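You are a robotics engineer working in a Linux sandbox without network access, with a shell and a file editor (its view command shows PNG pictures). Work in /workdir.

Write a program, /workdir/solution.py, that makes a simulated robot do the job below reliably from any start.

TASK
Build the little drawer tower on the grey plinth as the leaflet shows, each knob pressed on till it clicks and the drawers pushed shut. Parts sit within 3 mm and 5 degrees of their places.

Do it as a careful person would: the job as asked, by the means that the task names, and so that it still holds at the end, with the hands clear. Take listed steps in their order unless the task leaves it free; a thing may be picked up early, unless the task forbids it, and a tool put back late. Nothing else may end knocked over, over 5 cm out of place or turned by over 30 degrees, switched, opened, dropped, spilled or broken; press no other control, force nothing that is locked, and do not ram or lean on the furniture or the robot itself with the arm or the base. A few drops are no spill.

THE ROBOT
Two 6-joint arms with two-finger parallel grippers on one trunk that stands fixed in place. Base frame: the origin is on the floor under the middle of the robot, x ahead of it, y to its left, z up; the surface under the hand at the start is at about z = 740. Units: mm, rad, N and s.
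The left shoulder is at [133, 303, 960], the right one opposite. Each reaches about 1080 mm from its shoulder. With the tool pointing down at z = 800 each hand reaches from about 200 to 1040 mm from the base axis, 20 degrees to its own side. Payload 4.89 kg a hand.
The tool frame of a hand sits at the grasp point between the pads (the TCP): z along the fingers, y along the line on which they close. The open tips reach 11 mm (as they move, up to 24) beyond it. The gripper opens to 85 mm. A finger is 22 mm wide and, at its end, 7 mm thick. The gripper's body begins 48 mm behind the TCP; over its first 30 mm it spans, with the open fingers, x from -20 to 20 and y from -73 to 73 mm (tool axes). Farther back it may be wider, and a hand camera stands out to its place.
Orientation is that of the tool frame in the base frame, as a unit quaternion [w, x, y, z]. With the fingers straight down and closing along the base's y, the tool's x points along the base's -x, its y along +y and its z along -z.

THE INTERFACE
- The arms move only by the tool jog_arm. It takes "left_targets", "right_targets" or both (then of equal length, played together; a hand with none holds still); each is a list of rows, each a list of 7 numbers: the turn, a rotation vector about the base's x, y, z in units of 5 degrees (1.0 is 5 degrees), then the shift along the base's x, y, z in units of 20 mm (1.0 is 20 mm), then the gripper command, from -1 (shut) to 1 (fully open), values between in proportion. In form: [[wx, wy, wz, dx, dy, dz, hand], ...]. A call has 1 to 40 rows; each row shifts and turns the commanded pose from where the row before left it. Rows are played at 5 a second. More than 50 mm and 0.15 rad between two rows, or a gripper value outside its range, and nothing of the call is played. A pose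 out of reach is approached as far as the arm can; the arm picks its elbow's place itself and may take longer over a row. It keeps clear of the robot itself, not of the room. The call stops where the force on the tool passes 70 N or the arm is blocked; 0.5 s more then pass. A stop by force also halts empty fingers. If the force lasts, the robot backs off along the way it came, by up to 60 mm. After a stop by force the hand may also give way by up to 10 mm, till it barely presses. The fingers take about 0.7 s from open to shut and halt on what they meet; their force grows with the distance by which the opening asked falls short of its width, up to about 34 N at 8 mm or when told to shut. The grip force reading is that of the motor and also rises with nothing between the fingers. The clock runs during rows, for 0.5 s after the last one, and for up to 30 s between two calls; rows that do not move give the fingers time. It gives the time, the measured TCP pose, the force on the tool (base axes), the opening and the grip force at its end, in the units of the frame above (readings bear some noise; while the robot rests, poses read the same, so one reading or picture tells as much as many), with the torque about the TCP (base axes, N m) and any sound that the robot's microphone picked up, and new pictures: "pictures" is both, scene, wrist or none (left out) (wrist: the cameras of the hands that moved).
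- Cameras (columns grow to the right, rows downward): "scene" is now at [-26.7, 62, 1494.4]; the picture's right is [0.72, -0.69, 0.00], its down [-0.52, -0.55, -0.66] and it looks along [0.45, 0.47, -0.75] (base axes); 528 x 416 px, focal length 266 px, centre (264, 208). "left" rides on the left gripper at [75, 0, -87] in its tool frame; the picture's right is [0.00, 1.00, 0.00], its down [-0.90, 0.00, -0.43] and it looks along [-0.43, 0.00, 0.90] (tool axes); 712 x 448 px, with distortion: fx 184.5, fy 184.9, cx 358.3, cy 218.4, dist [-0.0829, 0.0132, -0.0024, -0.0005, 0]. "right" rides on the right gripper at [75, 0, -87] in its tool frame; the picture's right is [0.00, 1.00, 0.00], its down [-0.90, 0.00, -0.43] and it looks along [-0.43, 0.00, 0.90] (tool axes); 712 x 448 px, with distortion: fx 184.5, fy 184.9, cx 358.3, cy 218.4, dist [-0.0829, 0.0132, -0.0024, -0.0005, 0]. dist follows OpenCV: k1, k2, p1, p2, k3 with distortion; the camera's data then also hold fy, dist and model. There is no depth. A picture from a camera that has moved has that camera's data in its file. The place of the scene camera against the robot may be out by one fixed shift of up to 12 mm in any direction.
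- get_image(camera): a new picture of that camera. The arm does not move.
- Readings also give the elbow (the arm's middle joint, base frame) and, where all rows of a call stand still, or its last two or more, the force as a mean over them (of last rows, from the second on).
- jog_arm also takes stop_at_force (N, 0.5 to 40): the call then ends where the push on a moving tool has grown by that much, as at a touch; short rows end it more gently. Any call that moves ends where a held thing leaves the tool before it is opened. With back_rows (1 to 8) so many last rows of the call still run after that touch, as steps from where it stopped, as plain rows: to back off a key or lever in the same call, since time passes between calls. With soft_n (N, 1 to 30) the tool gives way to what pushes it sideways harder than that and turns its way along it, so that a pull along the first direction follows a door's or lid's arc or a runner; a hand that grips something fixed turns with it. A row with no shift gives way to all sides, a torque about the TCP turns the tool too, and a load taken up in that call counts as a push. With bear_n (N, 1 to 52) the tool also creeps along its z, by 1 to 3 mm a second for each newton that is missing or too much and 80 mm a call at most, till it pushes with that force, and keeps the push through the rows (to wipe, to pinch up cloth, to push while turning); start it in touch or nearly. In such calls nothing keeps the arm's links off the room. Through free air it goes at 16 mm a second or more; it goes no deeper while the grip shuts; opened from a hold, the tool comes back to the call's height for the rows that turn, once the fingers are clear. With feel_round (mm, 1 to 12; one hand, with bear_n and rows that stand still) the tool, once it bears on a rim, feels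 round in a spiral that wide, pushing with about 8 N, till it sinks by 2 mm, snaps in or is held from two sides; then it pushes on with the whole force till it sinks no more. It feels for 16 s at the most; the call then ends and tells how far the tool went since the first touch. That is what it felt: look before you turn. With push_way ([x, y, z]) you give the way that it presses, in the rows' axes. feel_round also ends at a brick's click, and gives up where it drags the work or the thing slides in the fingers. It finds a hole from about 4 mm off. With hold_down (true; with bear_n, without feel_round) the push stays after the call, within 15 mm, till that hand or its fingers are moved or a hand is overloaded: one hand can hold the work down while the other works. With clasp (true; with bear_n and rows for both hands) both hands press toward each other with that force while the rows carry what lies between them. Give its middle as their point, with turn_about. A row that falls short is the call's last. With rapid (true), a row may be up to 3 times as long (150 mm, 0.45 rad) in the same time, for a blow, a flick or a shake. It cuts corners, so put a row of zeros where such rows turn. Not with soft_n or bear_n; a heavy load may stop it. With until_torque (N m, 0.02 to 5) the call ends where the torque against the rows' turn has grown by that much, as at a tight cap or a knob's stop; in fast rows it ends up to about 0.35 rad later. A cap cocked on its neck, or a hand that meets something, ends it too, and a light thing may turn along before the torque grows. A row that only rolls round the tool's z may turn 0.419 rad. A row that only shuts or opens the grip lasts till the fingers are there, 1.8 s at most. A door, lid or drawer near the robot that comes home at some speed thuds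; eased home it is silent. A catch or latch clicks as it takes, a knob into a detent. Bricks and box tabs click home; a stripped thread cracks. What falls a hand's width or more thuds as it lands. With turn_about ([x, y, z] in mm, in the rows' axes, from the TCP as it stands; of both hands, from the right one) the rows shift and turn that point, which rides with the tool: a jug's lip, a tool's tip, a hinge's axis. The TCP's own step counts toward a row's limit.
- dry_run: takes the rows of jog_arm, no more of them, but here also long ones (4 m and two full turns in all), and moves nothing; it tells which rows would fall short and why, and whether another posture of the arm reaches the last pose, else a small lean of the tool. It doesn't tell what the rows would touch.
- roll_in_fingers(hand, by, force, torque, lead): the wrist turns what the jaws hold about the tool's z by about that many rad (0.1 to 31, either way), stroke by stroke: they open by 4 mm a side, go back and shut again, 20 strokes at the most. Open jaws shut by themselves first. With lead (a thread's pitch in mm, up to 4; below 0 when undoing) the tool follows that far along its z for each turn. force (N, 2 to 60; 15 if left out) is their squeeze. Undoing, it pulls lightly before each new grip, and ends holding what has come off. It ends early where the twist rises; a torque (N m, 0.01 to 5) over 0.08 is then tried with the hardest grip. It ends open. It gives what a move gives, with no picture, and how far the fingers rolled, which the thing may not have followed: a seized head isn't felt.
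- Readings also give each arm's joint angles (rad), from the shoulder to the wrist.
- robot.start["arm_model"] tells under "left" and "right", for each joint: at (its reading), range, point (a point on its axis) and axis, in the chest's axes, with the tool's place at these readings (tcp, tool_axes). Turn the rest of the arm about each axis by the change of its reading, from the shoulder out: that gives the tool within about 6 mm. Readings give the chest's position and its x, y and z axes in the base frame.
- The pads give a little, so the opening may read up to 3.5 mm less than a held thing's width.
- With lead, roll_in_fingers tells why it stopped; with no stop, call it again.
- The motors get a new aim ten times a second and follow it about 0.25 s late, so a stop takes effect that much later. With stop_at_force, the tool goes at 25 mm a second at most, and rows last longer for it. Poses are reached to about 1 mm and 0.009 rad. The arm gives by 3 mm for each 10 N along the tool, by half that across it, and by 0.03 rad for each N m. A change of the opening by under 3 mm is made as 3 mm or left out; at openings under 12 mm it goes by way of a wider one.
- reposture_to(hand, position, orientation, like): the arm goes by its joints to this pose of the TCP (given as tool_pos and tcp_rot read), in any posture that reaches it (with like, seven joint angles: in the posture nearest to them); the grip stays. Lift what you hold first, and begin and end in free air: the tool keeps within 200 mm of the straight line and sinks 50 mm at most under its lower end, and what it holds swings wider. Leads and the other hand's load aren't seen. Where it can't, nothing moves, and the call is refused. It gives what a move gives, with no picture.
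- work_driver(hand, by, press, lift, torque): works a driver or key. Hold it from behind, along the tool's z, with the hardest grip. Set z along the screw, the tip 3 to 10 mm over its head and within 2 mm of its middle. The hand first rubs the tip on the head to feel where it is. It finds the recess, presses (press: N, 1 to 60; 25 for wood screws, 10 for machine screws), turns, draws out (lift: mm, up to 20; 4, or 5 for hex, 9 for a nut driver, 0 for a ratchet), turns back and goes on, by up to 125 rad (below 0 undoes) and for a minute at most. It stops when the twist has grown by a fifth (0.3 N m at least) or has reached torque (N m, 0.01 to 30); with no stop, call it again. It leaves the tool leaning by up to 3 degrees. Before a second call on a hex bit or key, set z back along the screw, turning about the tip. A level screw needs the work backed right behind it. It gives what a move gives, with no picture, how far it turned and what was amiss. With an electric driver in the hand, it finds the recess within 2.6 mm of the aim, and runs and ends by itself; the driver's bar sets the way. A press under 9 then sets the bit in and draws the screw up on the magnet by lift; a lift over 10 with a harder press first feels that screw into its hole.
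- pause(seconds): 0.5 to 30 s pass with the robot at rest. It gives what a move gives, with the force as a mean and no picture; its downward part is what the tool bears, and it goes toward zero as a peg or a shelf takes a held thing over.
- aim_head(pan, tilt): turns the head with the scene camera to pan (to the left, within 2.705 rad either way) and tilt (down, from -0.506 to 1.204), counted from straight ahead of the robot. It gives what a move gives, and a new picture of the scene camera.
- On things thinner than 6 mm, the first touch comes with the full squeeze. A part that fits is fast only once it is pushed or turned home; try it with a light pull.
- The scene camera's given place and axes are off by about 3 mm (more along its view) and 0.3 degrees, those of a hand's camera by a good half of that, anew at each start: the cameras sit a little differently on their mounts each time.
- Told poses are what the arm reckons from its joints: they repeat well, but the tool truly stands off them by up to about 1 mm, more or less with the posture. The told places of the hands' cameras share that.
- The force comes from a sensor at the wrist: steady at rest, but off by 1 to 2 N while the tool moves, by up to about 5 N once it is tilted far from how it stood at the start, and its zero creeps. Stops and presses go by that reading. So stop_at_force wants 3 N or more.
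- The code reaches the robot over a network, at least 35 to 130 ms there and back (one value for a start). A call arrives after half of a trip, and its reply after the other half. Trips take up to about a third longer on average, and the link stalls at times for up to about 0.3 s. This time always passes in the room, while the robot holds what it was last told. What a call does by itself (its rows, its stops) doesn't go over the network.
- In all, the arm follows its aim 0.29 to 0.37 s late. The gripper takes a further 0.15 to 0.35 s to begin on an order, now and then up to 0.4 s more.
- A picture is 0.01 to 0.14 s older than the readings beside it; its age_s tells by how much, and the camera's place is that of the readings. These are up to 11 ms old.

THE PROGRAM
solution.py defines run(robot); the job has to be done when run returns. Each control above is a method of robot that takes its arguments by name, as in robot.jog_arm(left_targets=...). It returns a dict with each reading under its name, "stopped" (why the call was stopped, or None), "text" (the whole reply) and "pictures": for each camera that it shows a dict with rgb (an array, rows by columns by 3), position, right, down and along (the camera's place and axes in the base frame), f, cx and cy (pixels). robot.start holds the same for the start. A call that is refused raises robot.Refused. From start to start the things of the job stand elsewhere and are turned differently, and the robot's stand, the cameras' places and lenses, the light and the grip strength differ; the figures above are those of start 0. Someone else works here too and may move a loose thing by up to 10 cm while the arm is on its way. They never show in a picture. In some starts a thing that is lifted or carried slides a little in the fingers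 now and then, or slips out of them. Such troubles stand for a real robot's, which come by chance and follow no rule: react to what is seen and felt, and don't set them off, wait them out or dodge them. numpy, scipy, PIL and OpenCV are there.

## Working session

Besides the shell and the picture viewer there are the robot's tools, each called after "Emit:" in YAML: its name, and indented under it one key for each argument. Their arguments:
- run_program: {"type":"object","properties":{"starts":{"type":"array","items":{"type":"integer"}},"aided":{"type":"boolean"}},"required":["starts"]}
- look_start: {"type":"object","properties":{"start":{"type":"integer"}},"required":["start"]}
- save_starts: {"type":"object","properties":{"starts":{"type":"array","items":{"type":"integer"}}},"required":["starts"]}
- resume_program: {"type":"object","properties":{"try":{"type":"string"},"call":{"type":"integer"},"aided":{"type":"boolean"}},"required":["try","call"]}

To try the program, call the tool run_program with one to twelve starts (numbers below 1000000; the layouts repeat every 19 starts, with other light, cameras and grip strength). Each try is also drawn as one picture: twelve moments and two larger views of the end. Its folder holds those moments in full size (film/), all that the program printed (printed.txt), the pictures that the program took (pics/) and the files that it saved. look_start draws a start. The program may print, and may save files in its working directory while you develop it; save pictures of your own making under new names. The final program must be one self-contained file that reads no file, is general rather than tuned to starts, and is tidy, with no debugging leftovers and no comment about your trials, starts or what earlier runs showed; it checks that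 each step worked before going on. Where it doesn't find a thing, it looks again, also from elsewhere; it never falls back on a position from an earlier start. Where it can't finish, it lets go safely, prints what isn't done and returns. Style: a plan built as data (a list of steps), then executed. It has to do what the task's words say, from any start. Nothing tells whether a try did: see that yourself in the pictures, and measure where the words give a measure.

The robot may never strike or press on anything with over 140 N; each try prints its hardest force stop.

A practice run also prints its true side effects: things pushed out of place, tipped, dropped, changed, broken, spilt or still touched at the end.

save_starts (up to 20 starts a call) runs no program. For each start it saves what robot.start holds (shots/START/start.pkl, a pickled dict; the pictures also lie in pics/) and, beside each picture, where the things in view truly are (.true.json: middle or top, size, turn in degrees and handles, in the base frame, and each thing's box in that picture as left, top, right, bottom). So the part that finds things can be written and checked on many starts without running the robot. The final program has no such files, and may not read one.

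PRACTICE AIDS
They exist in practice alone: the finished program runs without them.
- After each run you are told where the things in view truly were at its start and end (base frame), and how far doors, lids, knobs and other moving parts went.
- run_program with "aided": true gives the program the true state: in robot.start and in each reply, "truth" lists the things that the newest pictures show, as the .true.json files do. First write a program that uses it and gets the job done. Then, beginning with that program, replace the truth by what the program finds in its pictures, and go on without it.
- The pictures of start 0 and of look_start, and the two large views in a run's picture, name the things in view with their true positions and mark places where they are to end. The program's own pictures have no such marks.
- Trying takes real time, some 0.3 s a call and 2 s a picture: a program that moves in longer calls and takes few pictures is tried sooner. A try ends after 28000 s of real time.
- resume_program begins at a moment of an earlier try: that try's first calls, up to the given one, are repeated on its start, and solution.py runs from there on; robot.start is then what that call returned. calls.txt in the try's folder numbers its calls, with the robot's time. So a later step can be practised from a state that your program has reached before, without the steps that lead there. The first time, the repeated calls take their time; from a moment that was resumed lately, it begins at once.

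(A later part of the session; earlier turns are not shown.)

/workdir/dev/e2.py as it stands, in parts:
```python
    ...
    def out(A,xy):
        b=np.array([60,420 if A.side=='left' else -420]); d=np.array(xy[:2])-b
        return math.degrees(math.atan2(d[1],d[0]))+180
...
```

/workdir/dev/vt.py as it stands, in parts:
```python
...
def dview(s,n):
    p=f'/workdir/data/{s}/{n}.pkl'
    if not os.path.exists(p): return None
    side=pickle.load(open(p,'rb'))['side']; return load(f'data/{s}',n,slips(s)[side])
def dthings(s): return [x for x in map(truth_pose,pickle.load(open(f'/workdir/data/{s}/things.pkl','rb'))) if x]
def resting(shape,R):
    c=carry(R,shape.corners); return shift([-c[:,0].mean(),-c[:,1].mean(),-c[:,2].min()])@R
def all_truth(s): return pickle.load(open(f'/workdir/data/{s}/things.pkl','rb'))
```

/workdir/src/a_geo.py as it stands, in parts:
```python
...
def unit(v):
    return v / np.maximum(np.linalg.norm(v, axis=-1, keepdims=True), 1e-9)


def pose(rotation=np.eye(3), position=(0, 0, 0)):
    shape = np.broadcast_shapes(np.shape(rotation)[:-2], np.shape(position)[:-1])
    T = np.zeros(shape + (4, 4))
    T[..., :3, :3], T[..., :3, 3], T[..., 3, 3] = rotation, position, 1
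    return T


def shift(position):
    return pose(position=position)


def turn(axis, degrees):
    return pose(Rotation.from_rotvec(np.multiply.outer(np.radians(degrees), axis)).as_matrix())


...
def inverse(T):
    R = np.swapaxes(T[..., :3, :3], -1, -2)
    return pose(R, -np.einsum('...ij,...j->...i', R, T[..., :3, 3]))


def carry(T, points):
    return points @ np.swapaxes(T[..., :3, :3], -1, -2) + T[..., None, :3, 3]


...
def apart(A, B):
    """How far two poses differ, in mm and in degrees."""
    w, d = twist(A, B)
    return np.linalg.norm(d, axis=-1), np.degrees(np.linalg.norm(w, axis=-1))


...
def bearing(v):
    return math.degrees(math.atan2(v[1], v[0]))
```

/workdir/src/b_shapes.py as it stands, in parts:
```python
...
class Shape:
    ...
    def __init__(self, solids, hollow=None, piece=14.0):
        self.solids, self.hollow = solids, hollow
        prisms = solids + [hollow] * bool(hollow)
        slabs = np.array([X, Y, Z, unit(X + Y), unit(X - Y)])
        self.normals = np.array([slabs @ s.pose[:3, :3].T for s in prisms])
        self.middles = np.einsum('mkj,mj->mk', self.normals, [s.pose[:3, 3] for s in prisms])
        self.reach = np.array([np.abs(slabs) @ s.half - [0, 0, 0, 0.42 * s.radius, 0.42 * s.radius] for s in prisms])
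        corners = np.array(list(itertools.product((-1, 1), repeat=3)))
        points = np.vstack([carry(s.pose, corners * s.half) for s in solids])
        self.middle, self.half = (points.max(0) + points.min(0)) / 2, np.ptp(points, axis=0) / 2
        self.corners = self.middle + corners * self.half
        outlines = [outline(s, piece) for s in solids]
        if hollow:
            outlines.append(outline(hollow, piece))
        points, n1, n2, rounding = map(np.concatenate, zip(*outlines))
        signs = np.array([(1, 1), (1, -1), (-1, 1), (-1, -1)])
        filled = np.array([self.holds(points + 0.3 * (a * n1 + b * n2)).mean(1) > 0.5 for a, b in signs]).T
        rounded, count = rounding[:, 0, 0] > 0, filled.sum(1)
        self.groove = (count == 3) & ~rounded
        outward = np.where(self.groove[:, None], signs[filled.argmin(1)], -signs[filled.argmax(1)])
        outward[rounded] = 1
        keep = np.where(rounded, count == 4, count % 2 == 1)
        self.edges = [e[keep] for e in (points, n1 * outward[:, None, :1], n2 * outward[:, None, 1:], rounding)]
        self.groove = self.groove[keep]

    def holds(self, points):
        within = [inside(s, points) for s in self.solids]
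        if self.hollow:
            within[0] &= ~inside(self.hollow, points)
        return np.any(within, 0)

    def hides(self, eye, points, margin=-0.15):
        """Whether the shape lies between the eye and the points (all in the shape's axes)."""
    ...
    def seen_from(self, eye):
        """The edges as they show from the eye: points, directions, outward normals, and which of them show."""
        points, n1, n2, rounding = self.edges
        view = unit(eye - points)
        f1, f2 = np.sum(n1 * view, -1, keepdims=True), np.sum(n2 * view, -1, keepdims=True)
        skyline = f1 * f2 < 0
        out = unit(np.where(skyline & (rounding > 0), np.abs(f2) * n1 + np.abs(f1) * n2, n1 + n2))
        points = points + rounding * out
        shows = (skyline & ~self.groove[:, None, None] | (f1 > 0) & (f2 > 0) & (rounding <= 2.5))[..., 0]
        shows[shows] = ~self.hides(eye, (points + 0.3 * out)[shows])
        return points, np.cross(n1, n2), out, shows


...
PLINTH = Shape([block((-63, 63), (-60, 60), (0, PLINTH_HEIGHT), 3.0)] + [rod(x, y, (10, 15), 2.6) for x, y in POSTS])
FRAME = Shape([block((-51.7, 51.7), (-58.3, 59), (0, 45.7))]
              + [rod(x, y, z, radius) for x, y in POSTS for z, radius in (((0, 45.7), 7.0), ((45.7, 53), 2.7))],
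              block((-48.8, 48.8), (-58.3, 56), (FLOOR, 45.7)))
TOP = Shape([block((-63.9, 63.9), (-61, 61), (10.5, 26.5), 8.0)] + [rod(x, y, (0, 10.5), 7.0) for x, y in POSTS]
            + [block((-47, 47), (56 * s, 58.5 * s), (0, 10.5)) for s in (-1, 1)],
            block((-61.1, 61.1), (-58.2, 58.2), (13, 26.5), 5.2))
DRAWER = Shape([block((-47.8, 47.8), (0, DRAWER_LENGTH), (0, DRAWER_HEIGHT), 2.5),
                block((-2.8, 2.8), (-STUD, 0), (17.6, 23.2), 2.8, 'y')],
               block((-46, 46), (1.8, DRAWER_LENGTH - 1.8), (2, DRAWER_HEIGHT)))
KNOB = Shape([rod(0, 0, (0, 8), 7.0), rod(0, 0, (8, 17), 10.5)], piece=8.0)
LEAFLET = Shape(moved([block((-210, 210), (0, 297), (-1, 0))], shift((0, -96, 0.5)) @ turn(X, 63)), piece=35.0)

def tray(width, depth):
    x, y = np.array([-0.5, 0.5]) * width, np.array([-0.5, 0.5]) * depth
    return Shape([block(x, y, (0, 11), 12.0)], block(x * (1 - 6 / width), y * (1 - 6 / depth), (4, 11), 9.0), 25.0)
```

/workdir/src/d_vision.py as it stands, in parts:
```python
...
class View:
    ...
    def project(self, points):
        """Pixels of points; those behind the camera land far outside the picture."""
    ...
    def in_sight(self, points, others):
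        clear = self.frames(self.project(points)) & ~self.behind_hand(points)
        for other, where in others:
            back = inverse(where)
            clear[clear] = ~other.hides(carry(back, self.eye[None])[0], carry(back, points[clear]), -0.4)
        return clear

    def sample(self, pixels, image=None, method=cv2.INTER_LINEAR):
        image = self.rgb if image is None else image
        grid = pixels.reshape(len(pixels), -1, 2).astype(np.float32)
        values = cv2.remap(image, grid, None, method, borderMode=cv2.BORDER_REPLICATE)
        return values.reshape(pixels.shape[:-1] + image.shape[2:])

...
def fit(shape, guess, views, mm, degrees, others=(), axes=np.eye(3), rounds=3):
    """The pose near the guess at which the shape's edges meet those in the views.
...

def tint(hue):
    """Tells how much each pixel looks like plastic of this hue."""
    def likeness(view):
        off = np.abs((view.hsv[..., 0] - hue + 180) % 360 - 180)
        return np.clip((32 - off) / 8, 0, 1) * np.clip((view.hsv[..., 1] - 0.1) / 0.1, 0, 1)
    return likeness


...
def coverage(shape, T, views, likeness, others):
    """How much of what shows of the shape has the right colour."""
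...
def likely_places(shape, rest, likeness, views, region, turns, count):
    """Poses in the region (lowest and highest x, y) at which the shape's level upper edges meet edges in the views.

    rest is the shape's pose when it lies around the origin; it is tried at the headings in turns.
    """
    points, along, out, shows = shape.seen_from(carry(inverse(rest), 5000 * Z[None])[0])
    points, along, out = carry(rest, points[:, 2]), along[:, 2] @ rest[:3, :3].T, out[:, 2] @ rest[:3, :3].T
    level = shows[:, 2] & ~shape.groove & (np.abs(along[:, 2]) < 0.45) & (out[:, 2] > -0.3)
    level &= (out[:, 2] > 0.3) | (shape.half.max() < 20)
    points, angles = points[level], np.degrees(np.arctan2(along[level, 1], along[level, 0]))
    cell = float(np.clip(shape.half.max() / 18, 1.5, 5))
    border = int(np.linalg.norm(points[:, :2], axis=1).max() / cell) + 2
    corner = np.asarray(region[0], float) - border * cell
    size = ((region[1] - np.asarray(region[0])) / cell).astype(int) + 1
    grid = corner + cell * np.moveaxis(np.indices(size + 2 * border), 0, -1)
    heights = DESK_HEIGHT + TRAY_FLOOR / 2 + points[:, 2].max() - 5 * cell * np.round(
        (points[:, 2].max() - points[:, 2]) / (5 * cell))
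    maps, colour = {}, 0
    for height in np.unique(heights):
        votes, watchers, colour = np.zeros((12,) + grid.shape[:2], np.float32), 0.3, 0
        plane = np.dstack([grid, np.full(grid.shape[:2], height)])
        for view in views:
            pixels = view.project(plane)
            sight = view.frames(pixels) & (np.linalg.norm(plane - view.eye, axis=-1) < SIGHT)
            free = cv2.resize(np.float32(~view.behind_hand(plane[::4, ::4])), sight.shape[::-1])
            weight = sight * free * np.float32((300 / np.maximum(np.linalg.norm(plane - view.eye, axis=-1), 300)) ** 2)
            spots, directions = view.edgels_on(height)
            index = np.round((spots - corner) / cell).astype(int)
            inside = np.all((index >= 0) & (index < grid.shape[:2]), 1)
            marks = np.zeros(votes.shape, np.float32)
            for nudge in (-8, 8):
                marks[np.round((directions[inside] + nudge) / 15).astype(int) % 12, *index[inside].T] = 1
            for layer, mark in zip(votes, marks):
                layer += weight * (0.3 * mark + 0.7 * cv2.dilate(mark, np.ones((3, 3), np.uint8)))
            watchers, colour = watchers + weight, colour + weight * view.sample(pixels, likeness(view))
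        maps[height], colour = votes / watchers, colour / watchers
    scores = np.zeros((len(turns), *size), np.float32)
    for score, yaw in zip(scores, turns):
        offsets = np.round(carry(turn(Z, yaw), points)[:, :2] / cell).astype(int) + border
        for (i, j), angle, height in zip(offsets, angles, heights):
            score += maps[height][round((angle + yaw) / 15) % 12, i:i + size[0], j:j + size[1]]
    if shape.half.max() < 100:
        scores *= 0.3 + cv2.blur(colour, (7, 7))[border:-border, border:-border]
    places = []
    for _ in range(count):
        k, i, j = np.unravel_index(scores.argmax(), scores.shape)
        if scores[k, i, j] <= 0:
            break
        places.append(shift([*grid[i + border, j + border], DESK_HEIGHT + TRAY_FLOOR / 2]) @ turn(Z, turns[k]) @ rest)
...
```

View /workdir/pics/a.png

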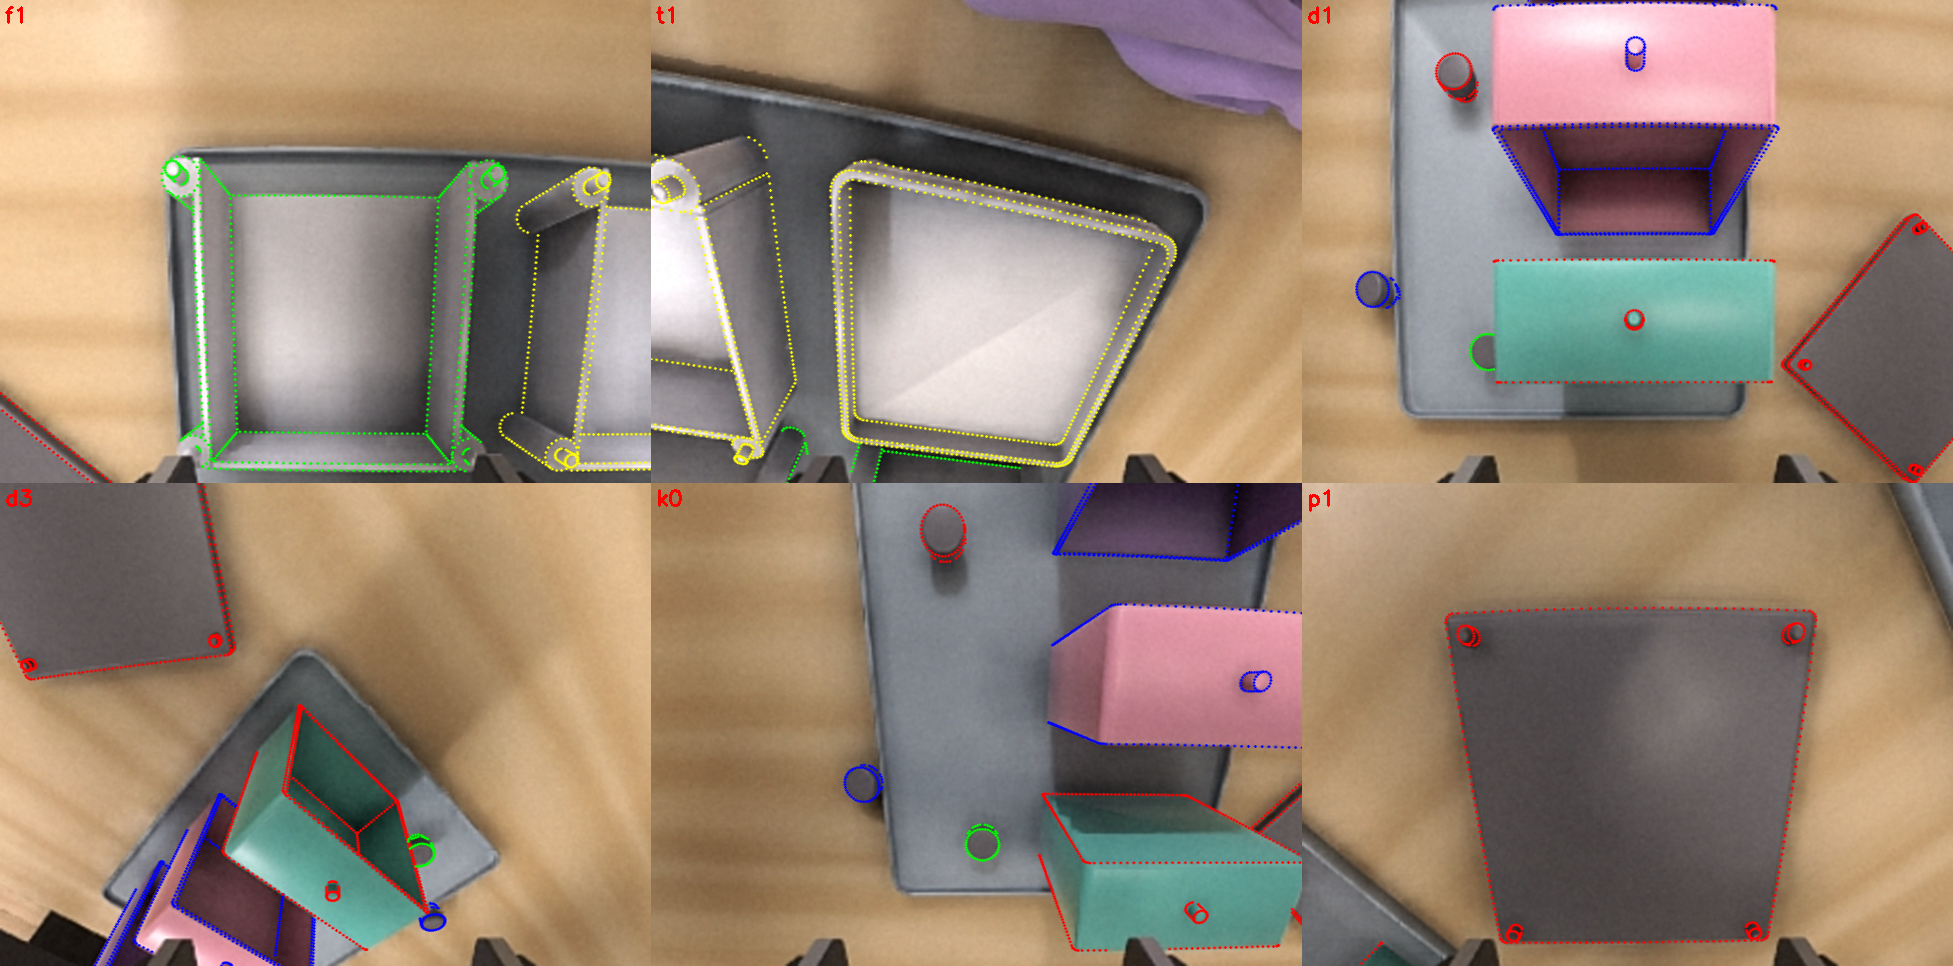

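```bash
cd /workdir; python3 - <<'E'
s=open('src/b_shapes.py').read()
s=s.replace('''        keep = np.where(rounded, count == 4, count % 2 == 1)
''','''        under, over = (self.holds(points + (rounding + d) * unit(n1 + n2)).mean(1) > 0.5 for d in (-0.4, 0.4))
        keep = np.where(rounded, under & ~over, count % 2 == 1)
''')
s=s.replace("self.hides(eye, (points + 0.3 * out)[shows])","self.hides(eye, (points + (0.3 + 0.09 * rounding) * out)[shows])")
s=s.replace("(0, 297), (-1, 0))], shift((0, -96, 0.5)) @ turn(X, 63))","(0, 296), (-1, 0))], shift((0, -96, 0.5)) @ turn(X, 60))")
open('src/b_shapes.py','w').write(s)
s=open('src/d_vision.py').read()
s=s.replace('''def tint(hue):''','''def judge(shape, T, views, others):
    """Support and amount of the edges seen at a pose, allowing each view its own small error."""
    fits = [fit(shape, T, [view], 0.8, 0.3, others, rounds=1) for view in views]
    seen = sum(f.seen for f in fits)
    return sum(f.support * f.seen for f in fits) / max(seen, 1e-6), seen


def tint(hue):''')
open('src/d_vision.py','w').write(s)
E
cat > /tmp/t.py <<'E'
exec(open('/workdir/dev/vt.py').read())
I=np.eye(4)
K={'plinth':(PLINTH,I,grey,180,6),'frame':(FRAME,I,grey,360,20),'top':(TOP,I,grey,180,16),'teal':(DRAWER,turn(X,-90),tint(165),360,5),'pink':(DRAWER,turn(X,-90),tint(350),360,5),'purple':(DRAWER,turn(X,-90),tint(275),360,5),
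'leaflet':(LEAFLET,I,grey,360,8),'drawer tray':(tray(220,270),I,grey,180,4),'frame tray':(tray(310,310),I,grey,90,4)}
for s in map(int,sys.argv[1:]):
    V=[dview(s,n) for n in 's0 s1 s2 s3 s4 c0 c1 c2 c3'.split()]; V=[v for v in V if v]
    th=dthings(s)+[(t['name'],K[t['name']][0],shift([*t['centre'][:2],740])@turn(Z,t['yaw'])) for t in all_truth(s) if t['name'] in K and t['name']!='plinth']
    line=f'{s}: '; t0=time.time()
    for name,(shape,R,like,sym,n) in K.items():
        C=likely_places(shape,resting(shape,R),like,V,((250,-500),(1250,1100)),np.arange(0,sym,4 if shape.half.max()<100 else 2),n)
        tr=[T for a,b,T in th if a==name]; good=[]; sc=[]
        for c in C:
            mid=carry(c,shape.middle[None])[0]; o=[(b,T) for a,b,T in th if 'tray' not in a and np.linalg.norm(carry(T,b.middle[None])-mid)>60 and a!='knob']
            W=sorted(V,key=lambda v:np.linalg.norm(v.eye-mid)+1000*(not v.in_sight(mid[None],[])[0]))[:3 if shape.half.max()<100 else 6]
            f=fit(shape,c,W,(4,4,2.5),(.4,.4,3),o,rounds=2)
            good.append(any(np.linalg.norm(carry(f.pose,shape.middle[None])-carry(T,shape.middle[None]))<8 and abs((bearing(f.pose[:3,0])-bearing(T[:3,0])+sym/2)%sym-sym/2)<4 for T in tr))
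            sup,seen=judge(shape,f.pose,W,o); sc.append((sup*min(1,coverage(shape,f.pose,W,like,o)/0.7),(sup-.4)*seen))
        b=max([x for x,g in zip(sc,good) if not g]+[(0,0)])
        line+=f"{name[:3]} "+','.join(f'{i}:{100*x[0]:.0f}'+(f'({x[1]:.0f})' if shape is DRAWER else '') for i,(x,g) in enumerate(zip(sc,good)) if g)+f"/{100*b[0]:.0f}"+(f'({b[1]:.0f})' if shape is DRAWER else '')+'|'
    print(line,round(time.time()-t0),flush=True)
E
export OMP_NUM_THREADS=1 OPENBLAS_NUM_THREADS=1; python3 /tmp/t.py 0 1 2 3 4 5 6 7 8 9 > /tmp/o1 2>&1 & python3 /tmp/t.py 10 11 12 13 14 15 16 17 18; wait; cat /tmp/o1
```

```text
10: pli 0:81/54|fra 0:76,1:71,3:72/59|top 2:64/59|tea 1:65(27)/56(28)|pin 0:71(33)/61(29)|pur 1:72(49)/69(35)|lea /43|dra 0:64/45|fra 0:66/38| 17
11: pli 0:79/62|fra 0:81,2:81,3:78/70|top 0:72,15:57/58|tea 1:71(60)/74(43)|pin 1:72(43)/64(35)|pur 1:74(47)/74(34)|lea /46|dra 0:68/50|fra 0:68/35| 17
12: pli 0:73/51|fra 0:65,1:60,3:58/54|top 5:58/56|tea 1:64(30)/56(32)|pin 1:85(34)/85(34)|pur 1:64(60)/57(40)|lea /29|dra 0:61/54|fra 0:61/47| 15
13: pli 0:80/56|fra 0:80,1:78,4:75/66|top 6:68/54|tea 0:66(51)/66(32)|pin 1:72(41)/70(41)|pur 1:53(56)/48(40)|lea /42|dra 0:60/36|fra 0:67/40| 14
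14: pli 0:76/51|fra 0:80,2:74,6:73/66|top 1:67/57|tea 0:75(52),2:73(49)/66(43)|pin 1:72(32)/70(37)|pur 1:72(46)/69(35)|lea /35|dra 0:59/35|fra 0:63/46| 15
15: pli 0:71/50|fra 0:62,1:57,3:58/51|top 1:52/45|tea 0:63(27)/58(33)|pin 1:76(41)/76(34)|pur 0:78(55)/78(34)|lea /23|dra 0:58/48|fra 0:54/40| 15
16: pli 0:68/49|fra 0:58,2:58,3:48/50|top 2:48/49|tea 1:68(32)/64(44)|pin 0:63(28)/56(27)|pur 1:69(38)/65(36)|lea /17|dra 0:58/22|fra 0:58,1:59/51| 16
17: pli 0:81/54|fra 0:75,1:75,4:61/66|top 6:63/62|tea 1:63(25)/56(27)|pin 1:69(32)/63(32)|pur 1:72(47)/66(35)|lea /35|dra 0:59/43|fra 0:66/51| 16
18: pli 0:76/59|fra 0:78,2:73,3:73/65|top 0:67/55|tea 0:69(42)/57(39)|pin 1:74(50)/74(43)|pur 1:70(50)/74(36)|lea /42|dra 0:62/43|fra 0:64/30| 16
0: pli 0:78/55|fra 0:77,1:76,3:71/61|top 0:64/50|tea 0:73(38)/66(45)|pin 1:74(31)/72(35)|pur 1:73(50)/74(45)|lea /36|dra 0:55/37|fra 0:66,1:66/56| 16
1: pli 1:82/60|fra 0:76,1:81,2:82/69|top 0:77/63|tea 0:70(36)/64(45)|pin 1:77(50)/77(46)|pur 1:72(67)/74(45)|lea /46|dra 0:64/51|fra 0:68,1:63/53| 16
2: pli 0:82/54|fra 0:76,2:73,3:74/62|top 4:63/56|tea 1:70(42),3:71(43)/61(49)|pin 1:64(43)/72(36)|pur 0:74(51)/78(46)|lea /25|dra 0:67/37|fra 0:64,3:58/44| 17
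3: pli 0:74/55|fra 0:53,1:59,2:54/51|top 4:49/45|tea 0:69(45)/72(32)|pin 1:74(29)/75(35)|pur 1:74(56)/74(37)|lea /27|dra 0:55/40|fra 0:57/38| 13
4: pli 0:80/52|fra 0:63,2:69,5:67/60|top 2:58/51|tea 0:72(39)/68(43)|pin 0:68(33)/68(43)|pur 1:51(51)/54(37)|lea /20|dra 0:61/58|fra 0:69,1:69/53| 14
5: pli 0:77/51|fra 0:64,2:57,4:56/52|top 8:51/45|tea 0:64(29)/59(36)|pin 1:68(35)/66(45)|pur /58(26)|lea /21|dra 0:51/36|fra 0:58,1:58/49| 14
6: pli 0:74/55|fra 0:56,1:49,4:51/45|top 5:43/44|tea 1:70(38)/61(44)|pin 1:66(26)/64(31)|pur 1:73(46)/69(33)|lea /26|dra 0:59/48|fra 0:55/37| 16
7: pli 0:84/60|fra 0:81,2:80,3:75/68|top 3:67/53|tea 1:66(37)/58(39)|pin 1:68(28)/64(29)|pur 1:76(59)/72(36)|lea /35|dra 0:65/44|fra 0:70/33| 17
8: pli 0:72/47|fra 0:58,2:49,4:52/46|top 0:47/40|tea 0:69(32)/58(31)|pin 1:69(31)/65(37)|pur 0:78(50)/79(36)|lea /33|dra 0:61/42|fra 0:52/34| 15
9: pli 0:75/61|fra 0:82,1:79,3:77/69|top 0:68/60|tea 1:66(36)/55(33)|pin 1:71(40),2:71(40)/71(31)|pur 1:67(46),3:48(13)/69(43)|lea /30|dra 0:58/35|fra 0:66,1:67/55| 15
```

```bash
cd /workdir; python3 - <<'E'
s=open('src/d_vision.py').read()
i=s.index("    level = shows[:, 2]"); j=s.index("    cell = float(")
s=s[:i]+'''    keep = shows[:, 2] & ~shape.groove & (out[:, 2] > (0.3 if shape.half.max() > 20 else -0.3))
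    points, angles = points[keep], np.degrees(np.arctan2(along[keep, 1], along[keep, 0]))
    slanted = np.abs(along[keep, 2]) > 0.45
'''+s[j:]
i=s.index("    heights = DESK_HEIGHT"); j=s.index("    maps, colour = {}, 0")
s=s[:i]+'''    heights = DESK_HEIGHT + TRAY_FLOOR / 2 + cell * np.round(points[:, 2] / cell)
'''+s[j:]
s=s.replace("np.zeros((12,) + grid.shape[:2], np.float32)","np.zeros((13,) + grid.shape[:2], np.float32)")
s=s.replace("            for layer, mark in zip(votes, marks):","            marks[12] = marks.max(0)\n            for layer, mark in zip(votes, marks):")
s=s.replace('''        for (i, j), angle, height in zip(offsets, angles, heights):
            score += maps[height][round((angle + yaw) / 15) % 12, i:i + size[0], j:j + size[1]]''','''        layers = np.where(slanted, 12, np.round((angles + yaw) / 15).astype(int) % 12)
        for (i, j), layer, height in zip(offsets, layers, heights):
            score += maps[height][layer, i:i + size[0], j:j + size[1]]''')
open('src/d_vision.py','w').write(s)
E
cat > /tmp/t2.py <<'E'
exec(open('/workdir/dev/vt.py').read())
R={1:[],-1:[]}
for s in range(19):
    th=dthings(s); V=[v for v in (dview(s,n) for n in 's0 s1 s2 s3 s4 c0 c1 c2 c3'.split()) if v]
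    for k,(name,shape,T) in enumerate(th):
        if shape is not DRAWER: continue
        o=[(b,c) for j,(a,b,c) in enumerate(th) if j!=k]
        for v in V:
            e=carry(inverse(T),v.eye[None])[0]-shape.middle
            if np.linalg.norm(e)>550 or abs(e[2])<20+0.2*np.linalg.norm(e): continue
            side=int(np.sign(e[2])); g=np.array([(x,y,20.4+20.4*side) for x in(-30,-15,0,15,30) for y in(10,20,30,40)]); t=np.array([(x,0,z) for x in(-35,-20,20,35) for z in(10,30)])
            g,t=carry(T,g),carry(T,t); g=g[v.in_sight(g,o)]; t=t[v.in_sight(t,o)]
            if len(g)<8 or len(t)<4: continue
            a,b=np.median(v.sample(v.project(g))[:,:3],0),np.median(v.sample(v.project(t)),0)
            R[side].append((a.sum()/b.sum(),a.min()/b.min(),a.max()/b.max(),s,name))
for k in R:
    r=np.array([x[:3] for x in R[k]]); print(k,len(r)); print(np.percentile(r,[0,2,5,25,50,75,95,98,100],axis=0).T)
    print([(round(float(x[0]),2),)+x[3:] for x in sorted(R[k])[::-k][:8]])
for s in range(19):
    V=[dview(s,f's{i}') for i in range(5)]; T=[shift([*t['centre'][:2],740])@turn(Z,t['yaw']) for t in all_truth(s) if t['name']=='leaflet'][0]
    C=likely_places(LEAFLET,np.eye(4),grey,V,((500,-500),(1250,900)),np.arange(0,360,2),12)
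    F=[fit(LEAFLET,c,V,(8,6,2),(.2,.2,2),rounds=3) for c in C]
    print(s,[(i,round(float(f.support),2)) for i,f in enumerate(F) if apart(f.pose,T)[0]<10 and apart(f.pose,T)[1]<5],round(max([f.support for f in F if apart(f.pose,T)[0]>=10]),2),end=' | ')
E
python3 /tmp/t2.py
```

```text
1 52
[[0.21 0.22 0.23 0.27 0.3  0.36 0.43 0.44 0.5 ]
 [0.17 0.17 0.18 0.22 0.25 0.29 0.4  0.41 0.46]
 [0.22 0.23 0.25 0.29 0.32 0.39 0.45 0.47 0.53]]
[(0.5, 13, 'teal'), (0.44, 3, 'teal'), (0.44, 3, 'teal'), (0.42, 13, 'teal'), (0.42, 13, 'teal'), (0.41, 17, 'purple'), (0.41, 11, 'teal'), (0.4, 2, 'purple')]
-1 114
[[0.42 0.46 0.48 0.59 0.71 0.83 0.97 0.99 1.01]
 [0.41 0.43 0.46 0.59 0.7  0.84 0.98 0.99 1.01]
 [0.41 0.48 0.5  0.59 0.7  0.85 1.   1.   1.02]]
[(0.42, 14, 'teal'), (0.45, 2, 'pink'), (0.46, 14, 'pink'), (0.47, 2, 'pink'), (0.48, 14, 'teal'), (0.48, 14, 'pink'), (0.48, 8, 'teal'), (0.49, 14, 'teal')]
0 [] 0.24 | 1 [] 0.27 | 2 [] 0.28 | 3 [] 0.23 | 4 [] 0.2 | 5 [] 0.21 | 6 [] 0.27 | 7 [] 0.29 | 8 [] 0.22 | 9 [] 0.24 | 10 [] 0.45 | 11 [] 0.39 | 12 [] 0.21 | 13 [] 0.3 | 14 [] 0.24 | 15 [] 0.37 | 16 [] 0.23 | 17 [] 0.25 | 18 [] 0.28 | 
```

```bash
cd /workdir; ls; ls src dev; wc -l src/*.py dev/*.py; cat src/a_geo.py src/b_shapes.py
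```

```text
data
dev
lay.py
pics
runs
shots
solution.py
src
start0
dev:
an.py
base.py
dims.py
e1.py
e2.py
kin.py
maps.py
meas.py
sheet.py
vt.py

src:
a_geo.py
b_shapes.py
c_robot.py
d_vision.py
   82 src/a_geo.py
  143 src/b_shapes.py
   69 src/c_robot.py
  242 src/d_vision.py
   40 dev/an.py
   75 dev/base.py
   33 dev/dims.py
   19 dev/e1.py
   37 dev/e2.py
   33 dev/kin.py
   25 dev/maps.py
   23 dev/meas.py
    9 dev/sheet.py
   61 dev/vt.py
  891 total
"""Builds the little drawer tower on the grey plinth as the leaflet shows.

The parts are found by matching their edges in the hand cameras' pictures. Arms, grasps and paths are chosen by a
small planner. The job itself is the list PLAN; each step is checked and, if need be, done again.
Lengths are in mm; poses are 4 x 4 matrices in the robot's base frame unless a name says otherwise.
"""
import functools
import itertools
import math
from collections import namedtuple

import cv2
import numpy as np
from scipy.spatial.transform import Rotation

# ---------------------------------------------------------------- poses

X, Y, Z = np.eye(3)


def unit(v):
    return v / np.maximum(np.linalg.norm(v, axis=-1, keepdims=True), 1e-9)


def pose(rotation=np.eye(3), position=(0, 0, 0)):
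    shape = np.broadcast_shapes(np.shape(rotation)[:-2], np.shape(position)[:-1])
    T = np.zeros(shape + (4, 4))
    T[..., :3, :3], T[..., :3, 3], T[..., 3, 3] = rotation, position, 1
    return T


def shift(position):
    return pose(position=position)


def turn(axis, degrees):
    return pose(Rotation.from_rotvec(np.multiply.outer(np.radians(degrees), axis)).as_matrix())


def aim(z, x, position=(0, 0, 0)):
    """The pose whose z axis is z and whose x axis is as near to x as can be."""
    z = unit(np.asarray(z, float))
    x = unit(x - z * np.sum(x * z, -1, keepdims=True))
    return pose(np.stack([x, np.cross(z, x), z], -1), position)


def inverse(T):
    R = np.swapaxes(T[..., :3, :3], -1, -2)
    return pose(R, -np.einsum('...ij,...j->...i', R, T[..., :3, 3]))


def carry(T, points):
    return points @ np.swapaxes(T[..., :3, :3], -1, -2) + T[..., None, :3, 3]


def twist(A, B):
    """The turn (a rotation vector) and the shift that take A to B."""
    R = B[..., :3, :3] @ np.swapaxes(A[..., :3, :3], -1, -2)
    return Rotation.from_matrix(R).as_rotvec(), B[..., :3, 3] - A[..., :3, 3]


def apart(A, B):
    """How far two poses differ, in mm and in degrees."""
    w, d = twist(A, B)
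    return np.linalg.norm(d, axis=-1), np.degrees(np.linalg.norm(w, axis=-1))


def between(A, B, step=10.0, degrees=3.0):
    """Poses on the straight way from A to B."""
    (w, d), (length, angle) = twist(A, B), apart(A, B)
    s = np.linspace(0, 1, 2 + int(max(length / step, angle / degrees)))[:, None]
    return pose(Rotation.from_rotvec(s * w).as_matrix() @ A[:3, :3], A[:3, 3] + s * d)


def heading(degrees):
    a = np.radians(degrees)
    return np.stack([np.cos(a), np.sin(a), 0 * a], -1)


def bearing(v):
    return math.degrees(math.atan2(v[1], v[0]))


# ---------------------------------------------------------------- shapes

Solid = namedtuple('Solid', 'pose half radius')       # a prism along its z with rounded corners
ALONG = {'x': np.array([Y, Z, X]).T, 'y': np.array([Z, X, Y]).T, 'z': np.eye(3)}


def block(x, y, z, radius=0.0, along='z'):
    low, high = np.sort([x, y, z]).T
    return Solid(pose(ALONG[along], (low + high) / 2), ALONG[along].T @ (high - low) / 2, radius)


def rod(x, y, z, radius):
    return block((x - radius, x + radius), (y - radius, y + radius), z, radius)


def moved(solids, T):
    return [s._replace(pose=T @ s.pose) for s in solids]


def outline(solid, piece):
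    """A solid's edges in short pieces: points, the normals of the two faces that meet there, and the rounding."""
    (a, b, c), r = solid.half, solid.radius
    spots = (np.arange(5) + 0.5) / 5
    pieces = []

    def line(start, end, n1, n2, rounding):
        length = np.linalg.norm(end - start)
        count = round(length / piece + 0.2)
        for s in (np.arange(count)[:, None] + spots) / max(count, 1):
            pieces.append(np.broadcast_arrays(start + s[:, None] * (end - start), n1, n2, rounding))

    for quarter in range(4):
        u, v = heading(90 * quarter), heading(90 * quarter + 90)
        corner = (u + v) * (a - r, b - r, 0)
        line(corner - c * Z, corner + c * Z, u, v, r)
        for end in (-Z, Z):
            rim = corner + r * u + c * end
            line(rim, rim - 2 * v * (corner @ v), u, end, 0.0)
            count = round(r / 5.5 + 0.1)
            for s in (np.arange(count)[:, None] + spots) / max(count, 1):
                out = heading(90 * (quarter + s))
                pieces.append(np.broadcast_arrays(corner + r * out + c * end, out, end, 0.0))
    points, n1, n2, rounding = np.moveaxis(np.reshape(pieces, (-1, 4, 5, 3)), 1, 0)
    R = solid.pose[:3, :3]
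    return carry(solid.pose, points), n1 @ R.T, n2 @ R.T, rounding[..., :1]


def inside(solid, points):
    beyond = np.abs((points - solid.pose[:3, 3]) @ solid.pose[:3, :3]) - solid.half
    return (beyond[..., 2] < 0) & (np.linalg.norm(np.maximum(beyond[..., :2] + solid.radius, 0), axis=-1)
                                   <= solid.radius)


class Shape:
    """A union of solids, the first of them less a hollow, with the edges that a camera can see on it."""

    def __init__(self, solids, hollow=None, piece=14.0):
        self.solids, self.hollow = solids, hollow
        prisms = solids + [hollow] * bool(hollow)
        slabs = np.array([X, Y, Z, unit(X + Y), unit(X - Y)])
        self.normals = np.array([slabs @ s.pose[:3, :3].T for s in prisms])
        self.middles = np.einsum('mkj,mj->mk', self.normals, [s.pose[:3, 3] for s in prisms])
        self.reach = np.array([np.abs(slabs) @ s.half - [0, 0, 0, 0.42 * s.radius, 0.42 * s.radius] for s in prisms])
        corners = np.array(list(itertools.product((-1, 1), repeat=3)))
        points = np.vstack([carry(s.pose, corners * s.half) for s in solids])
        self.middle, self.half = (points.max(0) + points.min(0)) / 2, np.ptp(points, axis=0) / 2
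        self.corners = self.middle + corners * self.half
        outlines = [outline(s, piece) for s in solids]
        if hollow:
            outlines.append(outline(hollow, piece))
        points, n1, n2, rounding = map(np.concatenate, zip(*outlines))
        signs = np.array([(1, 1), (1, -1), (-1, 1), (-1, -1)])
        filled = np.array([self.holds(points + 0.3 * (a * n1 + b * n2)).mean(1) > 0.5 for a, b in signs]).T
        rounded, count = rounding[:, 0, 0] > 0, filled.sum(1)
        self.groove = (count == 3) & ~rounded
        outward = np.where(self.groove[:, None], signs[filled.argmin(1)], -signs[filled.argmax(1)])
        outward[rounded] = 1
        under, over = (self.holds(points + (rounding + d) * unit(n1 + n2)).mean(1) > 0.5 for d in (-0.4, 0.4))
        keep = np.where(rounded, under & ~over, count % 2 == 1)
        self.edges = [e[keep] for e in (points, n1 * outward[:, None, :1], n2 * outward[:, None, 1:], rounding)]
        self.groove = self.groove[keep]

    def holds(self, points):
        within = [inside(s, points) for s in self.solids]
        if self.hollow:
            within[0] &= ~inside(self.hollow, points)
        return np.any(within, 0)

    def hides(self, eye, points, margin=-0.15):
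        """Whether the shape lies between the eye and the points (all in the shape's axes)."""
        normals, reach = self.normals.reshape(-1, 3).T, self.reach + margin
        if self.hollow:
            reach[-1] = self.reach[-1] + abs(margin)
        rate = ((points - eye) @ normals).astype(np.float32)
        rate[rate == 0] = 1e-6
        middle = (self.middles.ravel() - eye @ normals).astype(np.float32) / rate
        half = reach.ravel().astype(np.float32) / np.abs(rate)
        split = points.shape[:-1] + reach.shape
        enter = np.maximum((middle - half).reshape(split).max(-1), 0)
        leave = np.minimum((middle + half).reshape(split).min(-1), 1)
        hit = enter < leave
        if self.hollow:
            hit[..., 0] &= (enter[..., -1] > enter[..., 0]) | (leave[..., -1] < leave[..., 0])
        return hit[..., :len(self.solids)].any(-1)

    def seen_from(self, eye):
        """The edges as they show from the eye: points, directions, outward normals, and which of them show."""
        points, n1, n2, rounding = self.edges
        view = unit(eye - points)
        f1, f2 = np.sum(n1 * view, -1, keepdims=True), np.sum(n2 * view, -1, keepdims=True)
        skyline = f1 * f2 < 0
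        out = unit(np.where(skyline & (rounding > 0), np.abs(f2) * n1 + np.abs(f1) * n2, n1 + n2))
        points = points + rounding * out
        shows = (skyline & ~self.groove[:, None, None] | (f1 > 0) & (f2 > 0) & (rounding <= 2.5))[..., 0]
        shows[shows] = ~self.hides(eye, (points + (0.3 + 0.09 * rounding) * out)[shows])
        return points, np.cross(n1, n2), out, shows


# Sizes of the things. A thing's x runs to its right, y to its back, z up.
DESK_HEIGHT, TRAY_FLOOR = 740.0, 4.0
POSTS = list(itertools.product((-56.0, 56.0), (-52.0, 52.0)))
PLINTH_HEIGHT, STOREY, FLOOR, PEG = 10.0, 46.0, 2.2, 7.0
DRAWER_LENGTH, DRAWER_HEIGHT, STUD = 112.0, 40.8, 7.0

PLINTH = Shape([block((-63, 63), (-60, 60), (0, PLINTH_HEIGHT), 3.0)] + [rod(x, y, (10, 15), 2.6) for x, y in POSTS])
FRAME = Shape([block((-51.7, 51.7), (-58.3, 59), (0, 45.7))]
              + [rod(x, y, z, radius) for x, y in POSTS for z, radius in (((0, 45.7), 7.0), ((45.7, 53), 2.7))],
              block((-48.8, 48.8), (-58.3, 56), (FLOOR, 45.7)))
TOP = Shape([block((-63.9, 63.9), (-61, 61), (10.5, 26.5), 8.0)] + [rod(x, y, (0, 10.5), 7.0) for x, y in POSTS]
            + [block((-47, 47), (56 * s, 58.5 * s), (0, 10.5)) for s in (-1, 1)],
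            block((-61.1, 61.1), (-58.2, 58.2), (13, 26.5), 5.2))
DRAWER = Shape([block((-47.8, 47.8), (0, DRAWER_LENGTH), (0, DRAWER_HEIGHT), 2.5),
                block((-2.8, 2.8), (-STUD, 0), (17.6, 23.2), 2.8, 'y')],
               block((-46, 46), (1.8, DRAWER_LENGTH - 1.8), (2, DRAWER_HEIGHT)))
KNOB = Shape([rod(0, 0, (0, 8), 7.0), rod(0, 0, (8, 17), 10.5)], piece=8.0)
LEAFLET = Shape(moved([block((-210, 210), (0, 296), (-1, 0))], shift((0, -96, 0.5)) @ turn(X, 60)), piece=35.0)


def tray(width, depth):
    x, y = np.array([-0.5, 0.5]) * width, np.array([-0.5, 0.5]) * depth
    return Shape([block(x, y, (0, 11), 12.0)], block(x * (1 - 6 / width), y * (1 - 6 / depth), (4, 11), 9.0), 25.0)
```

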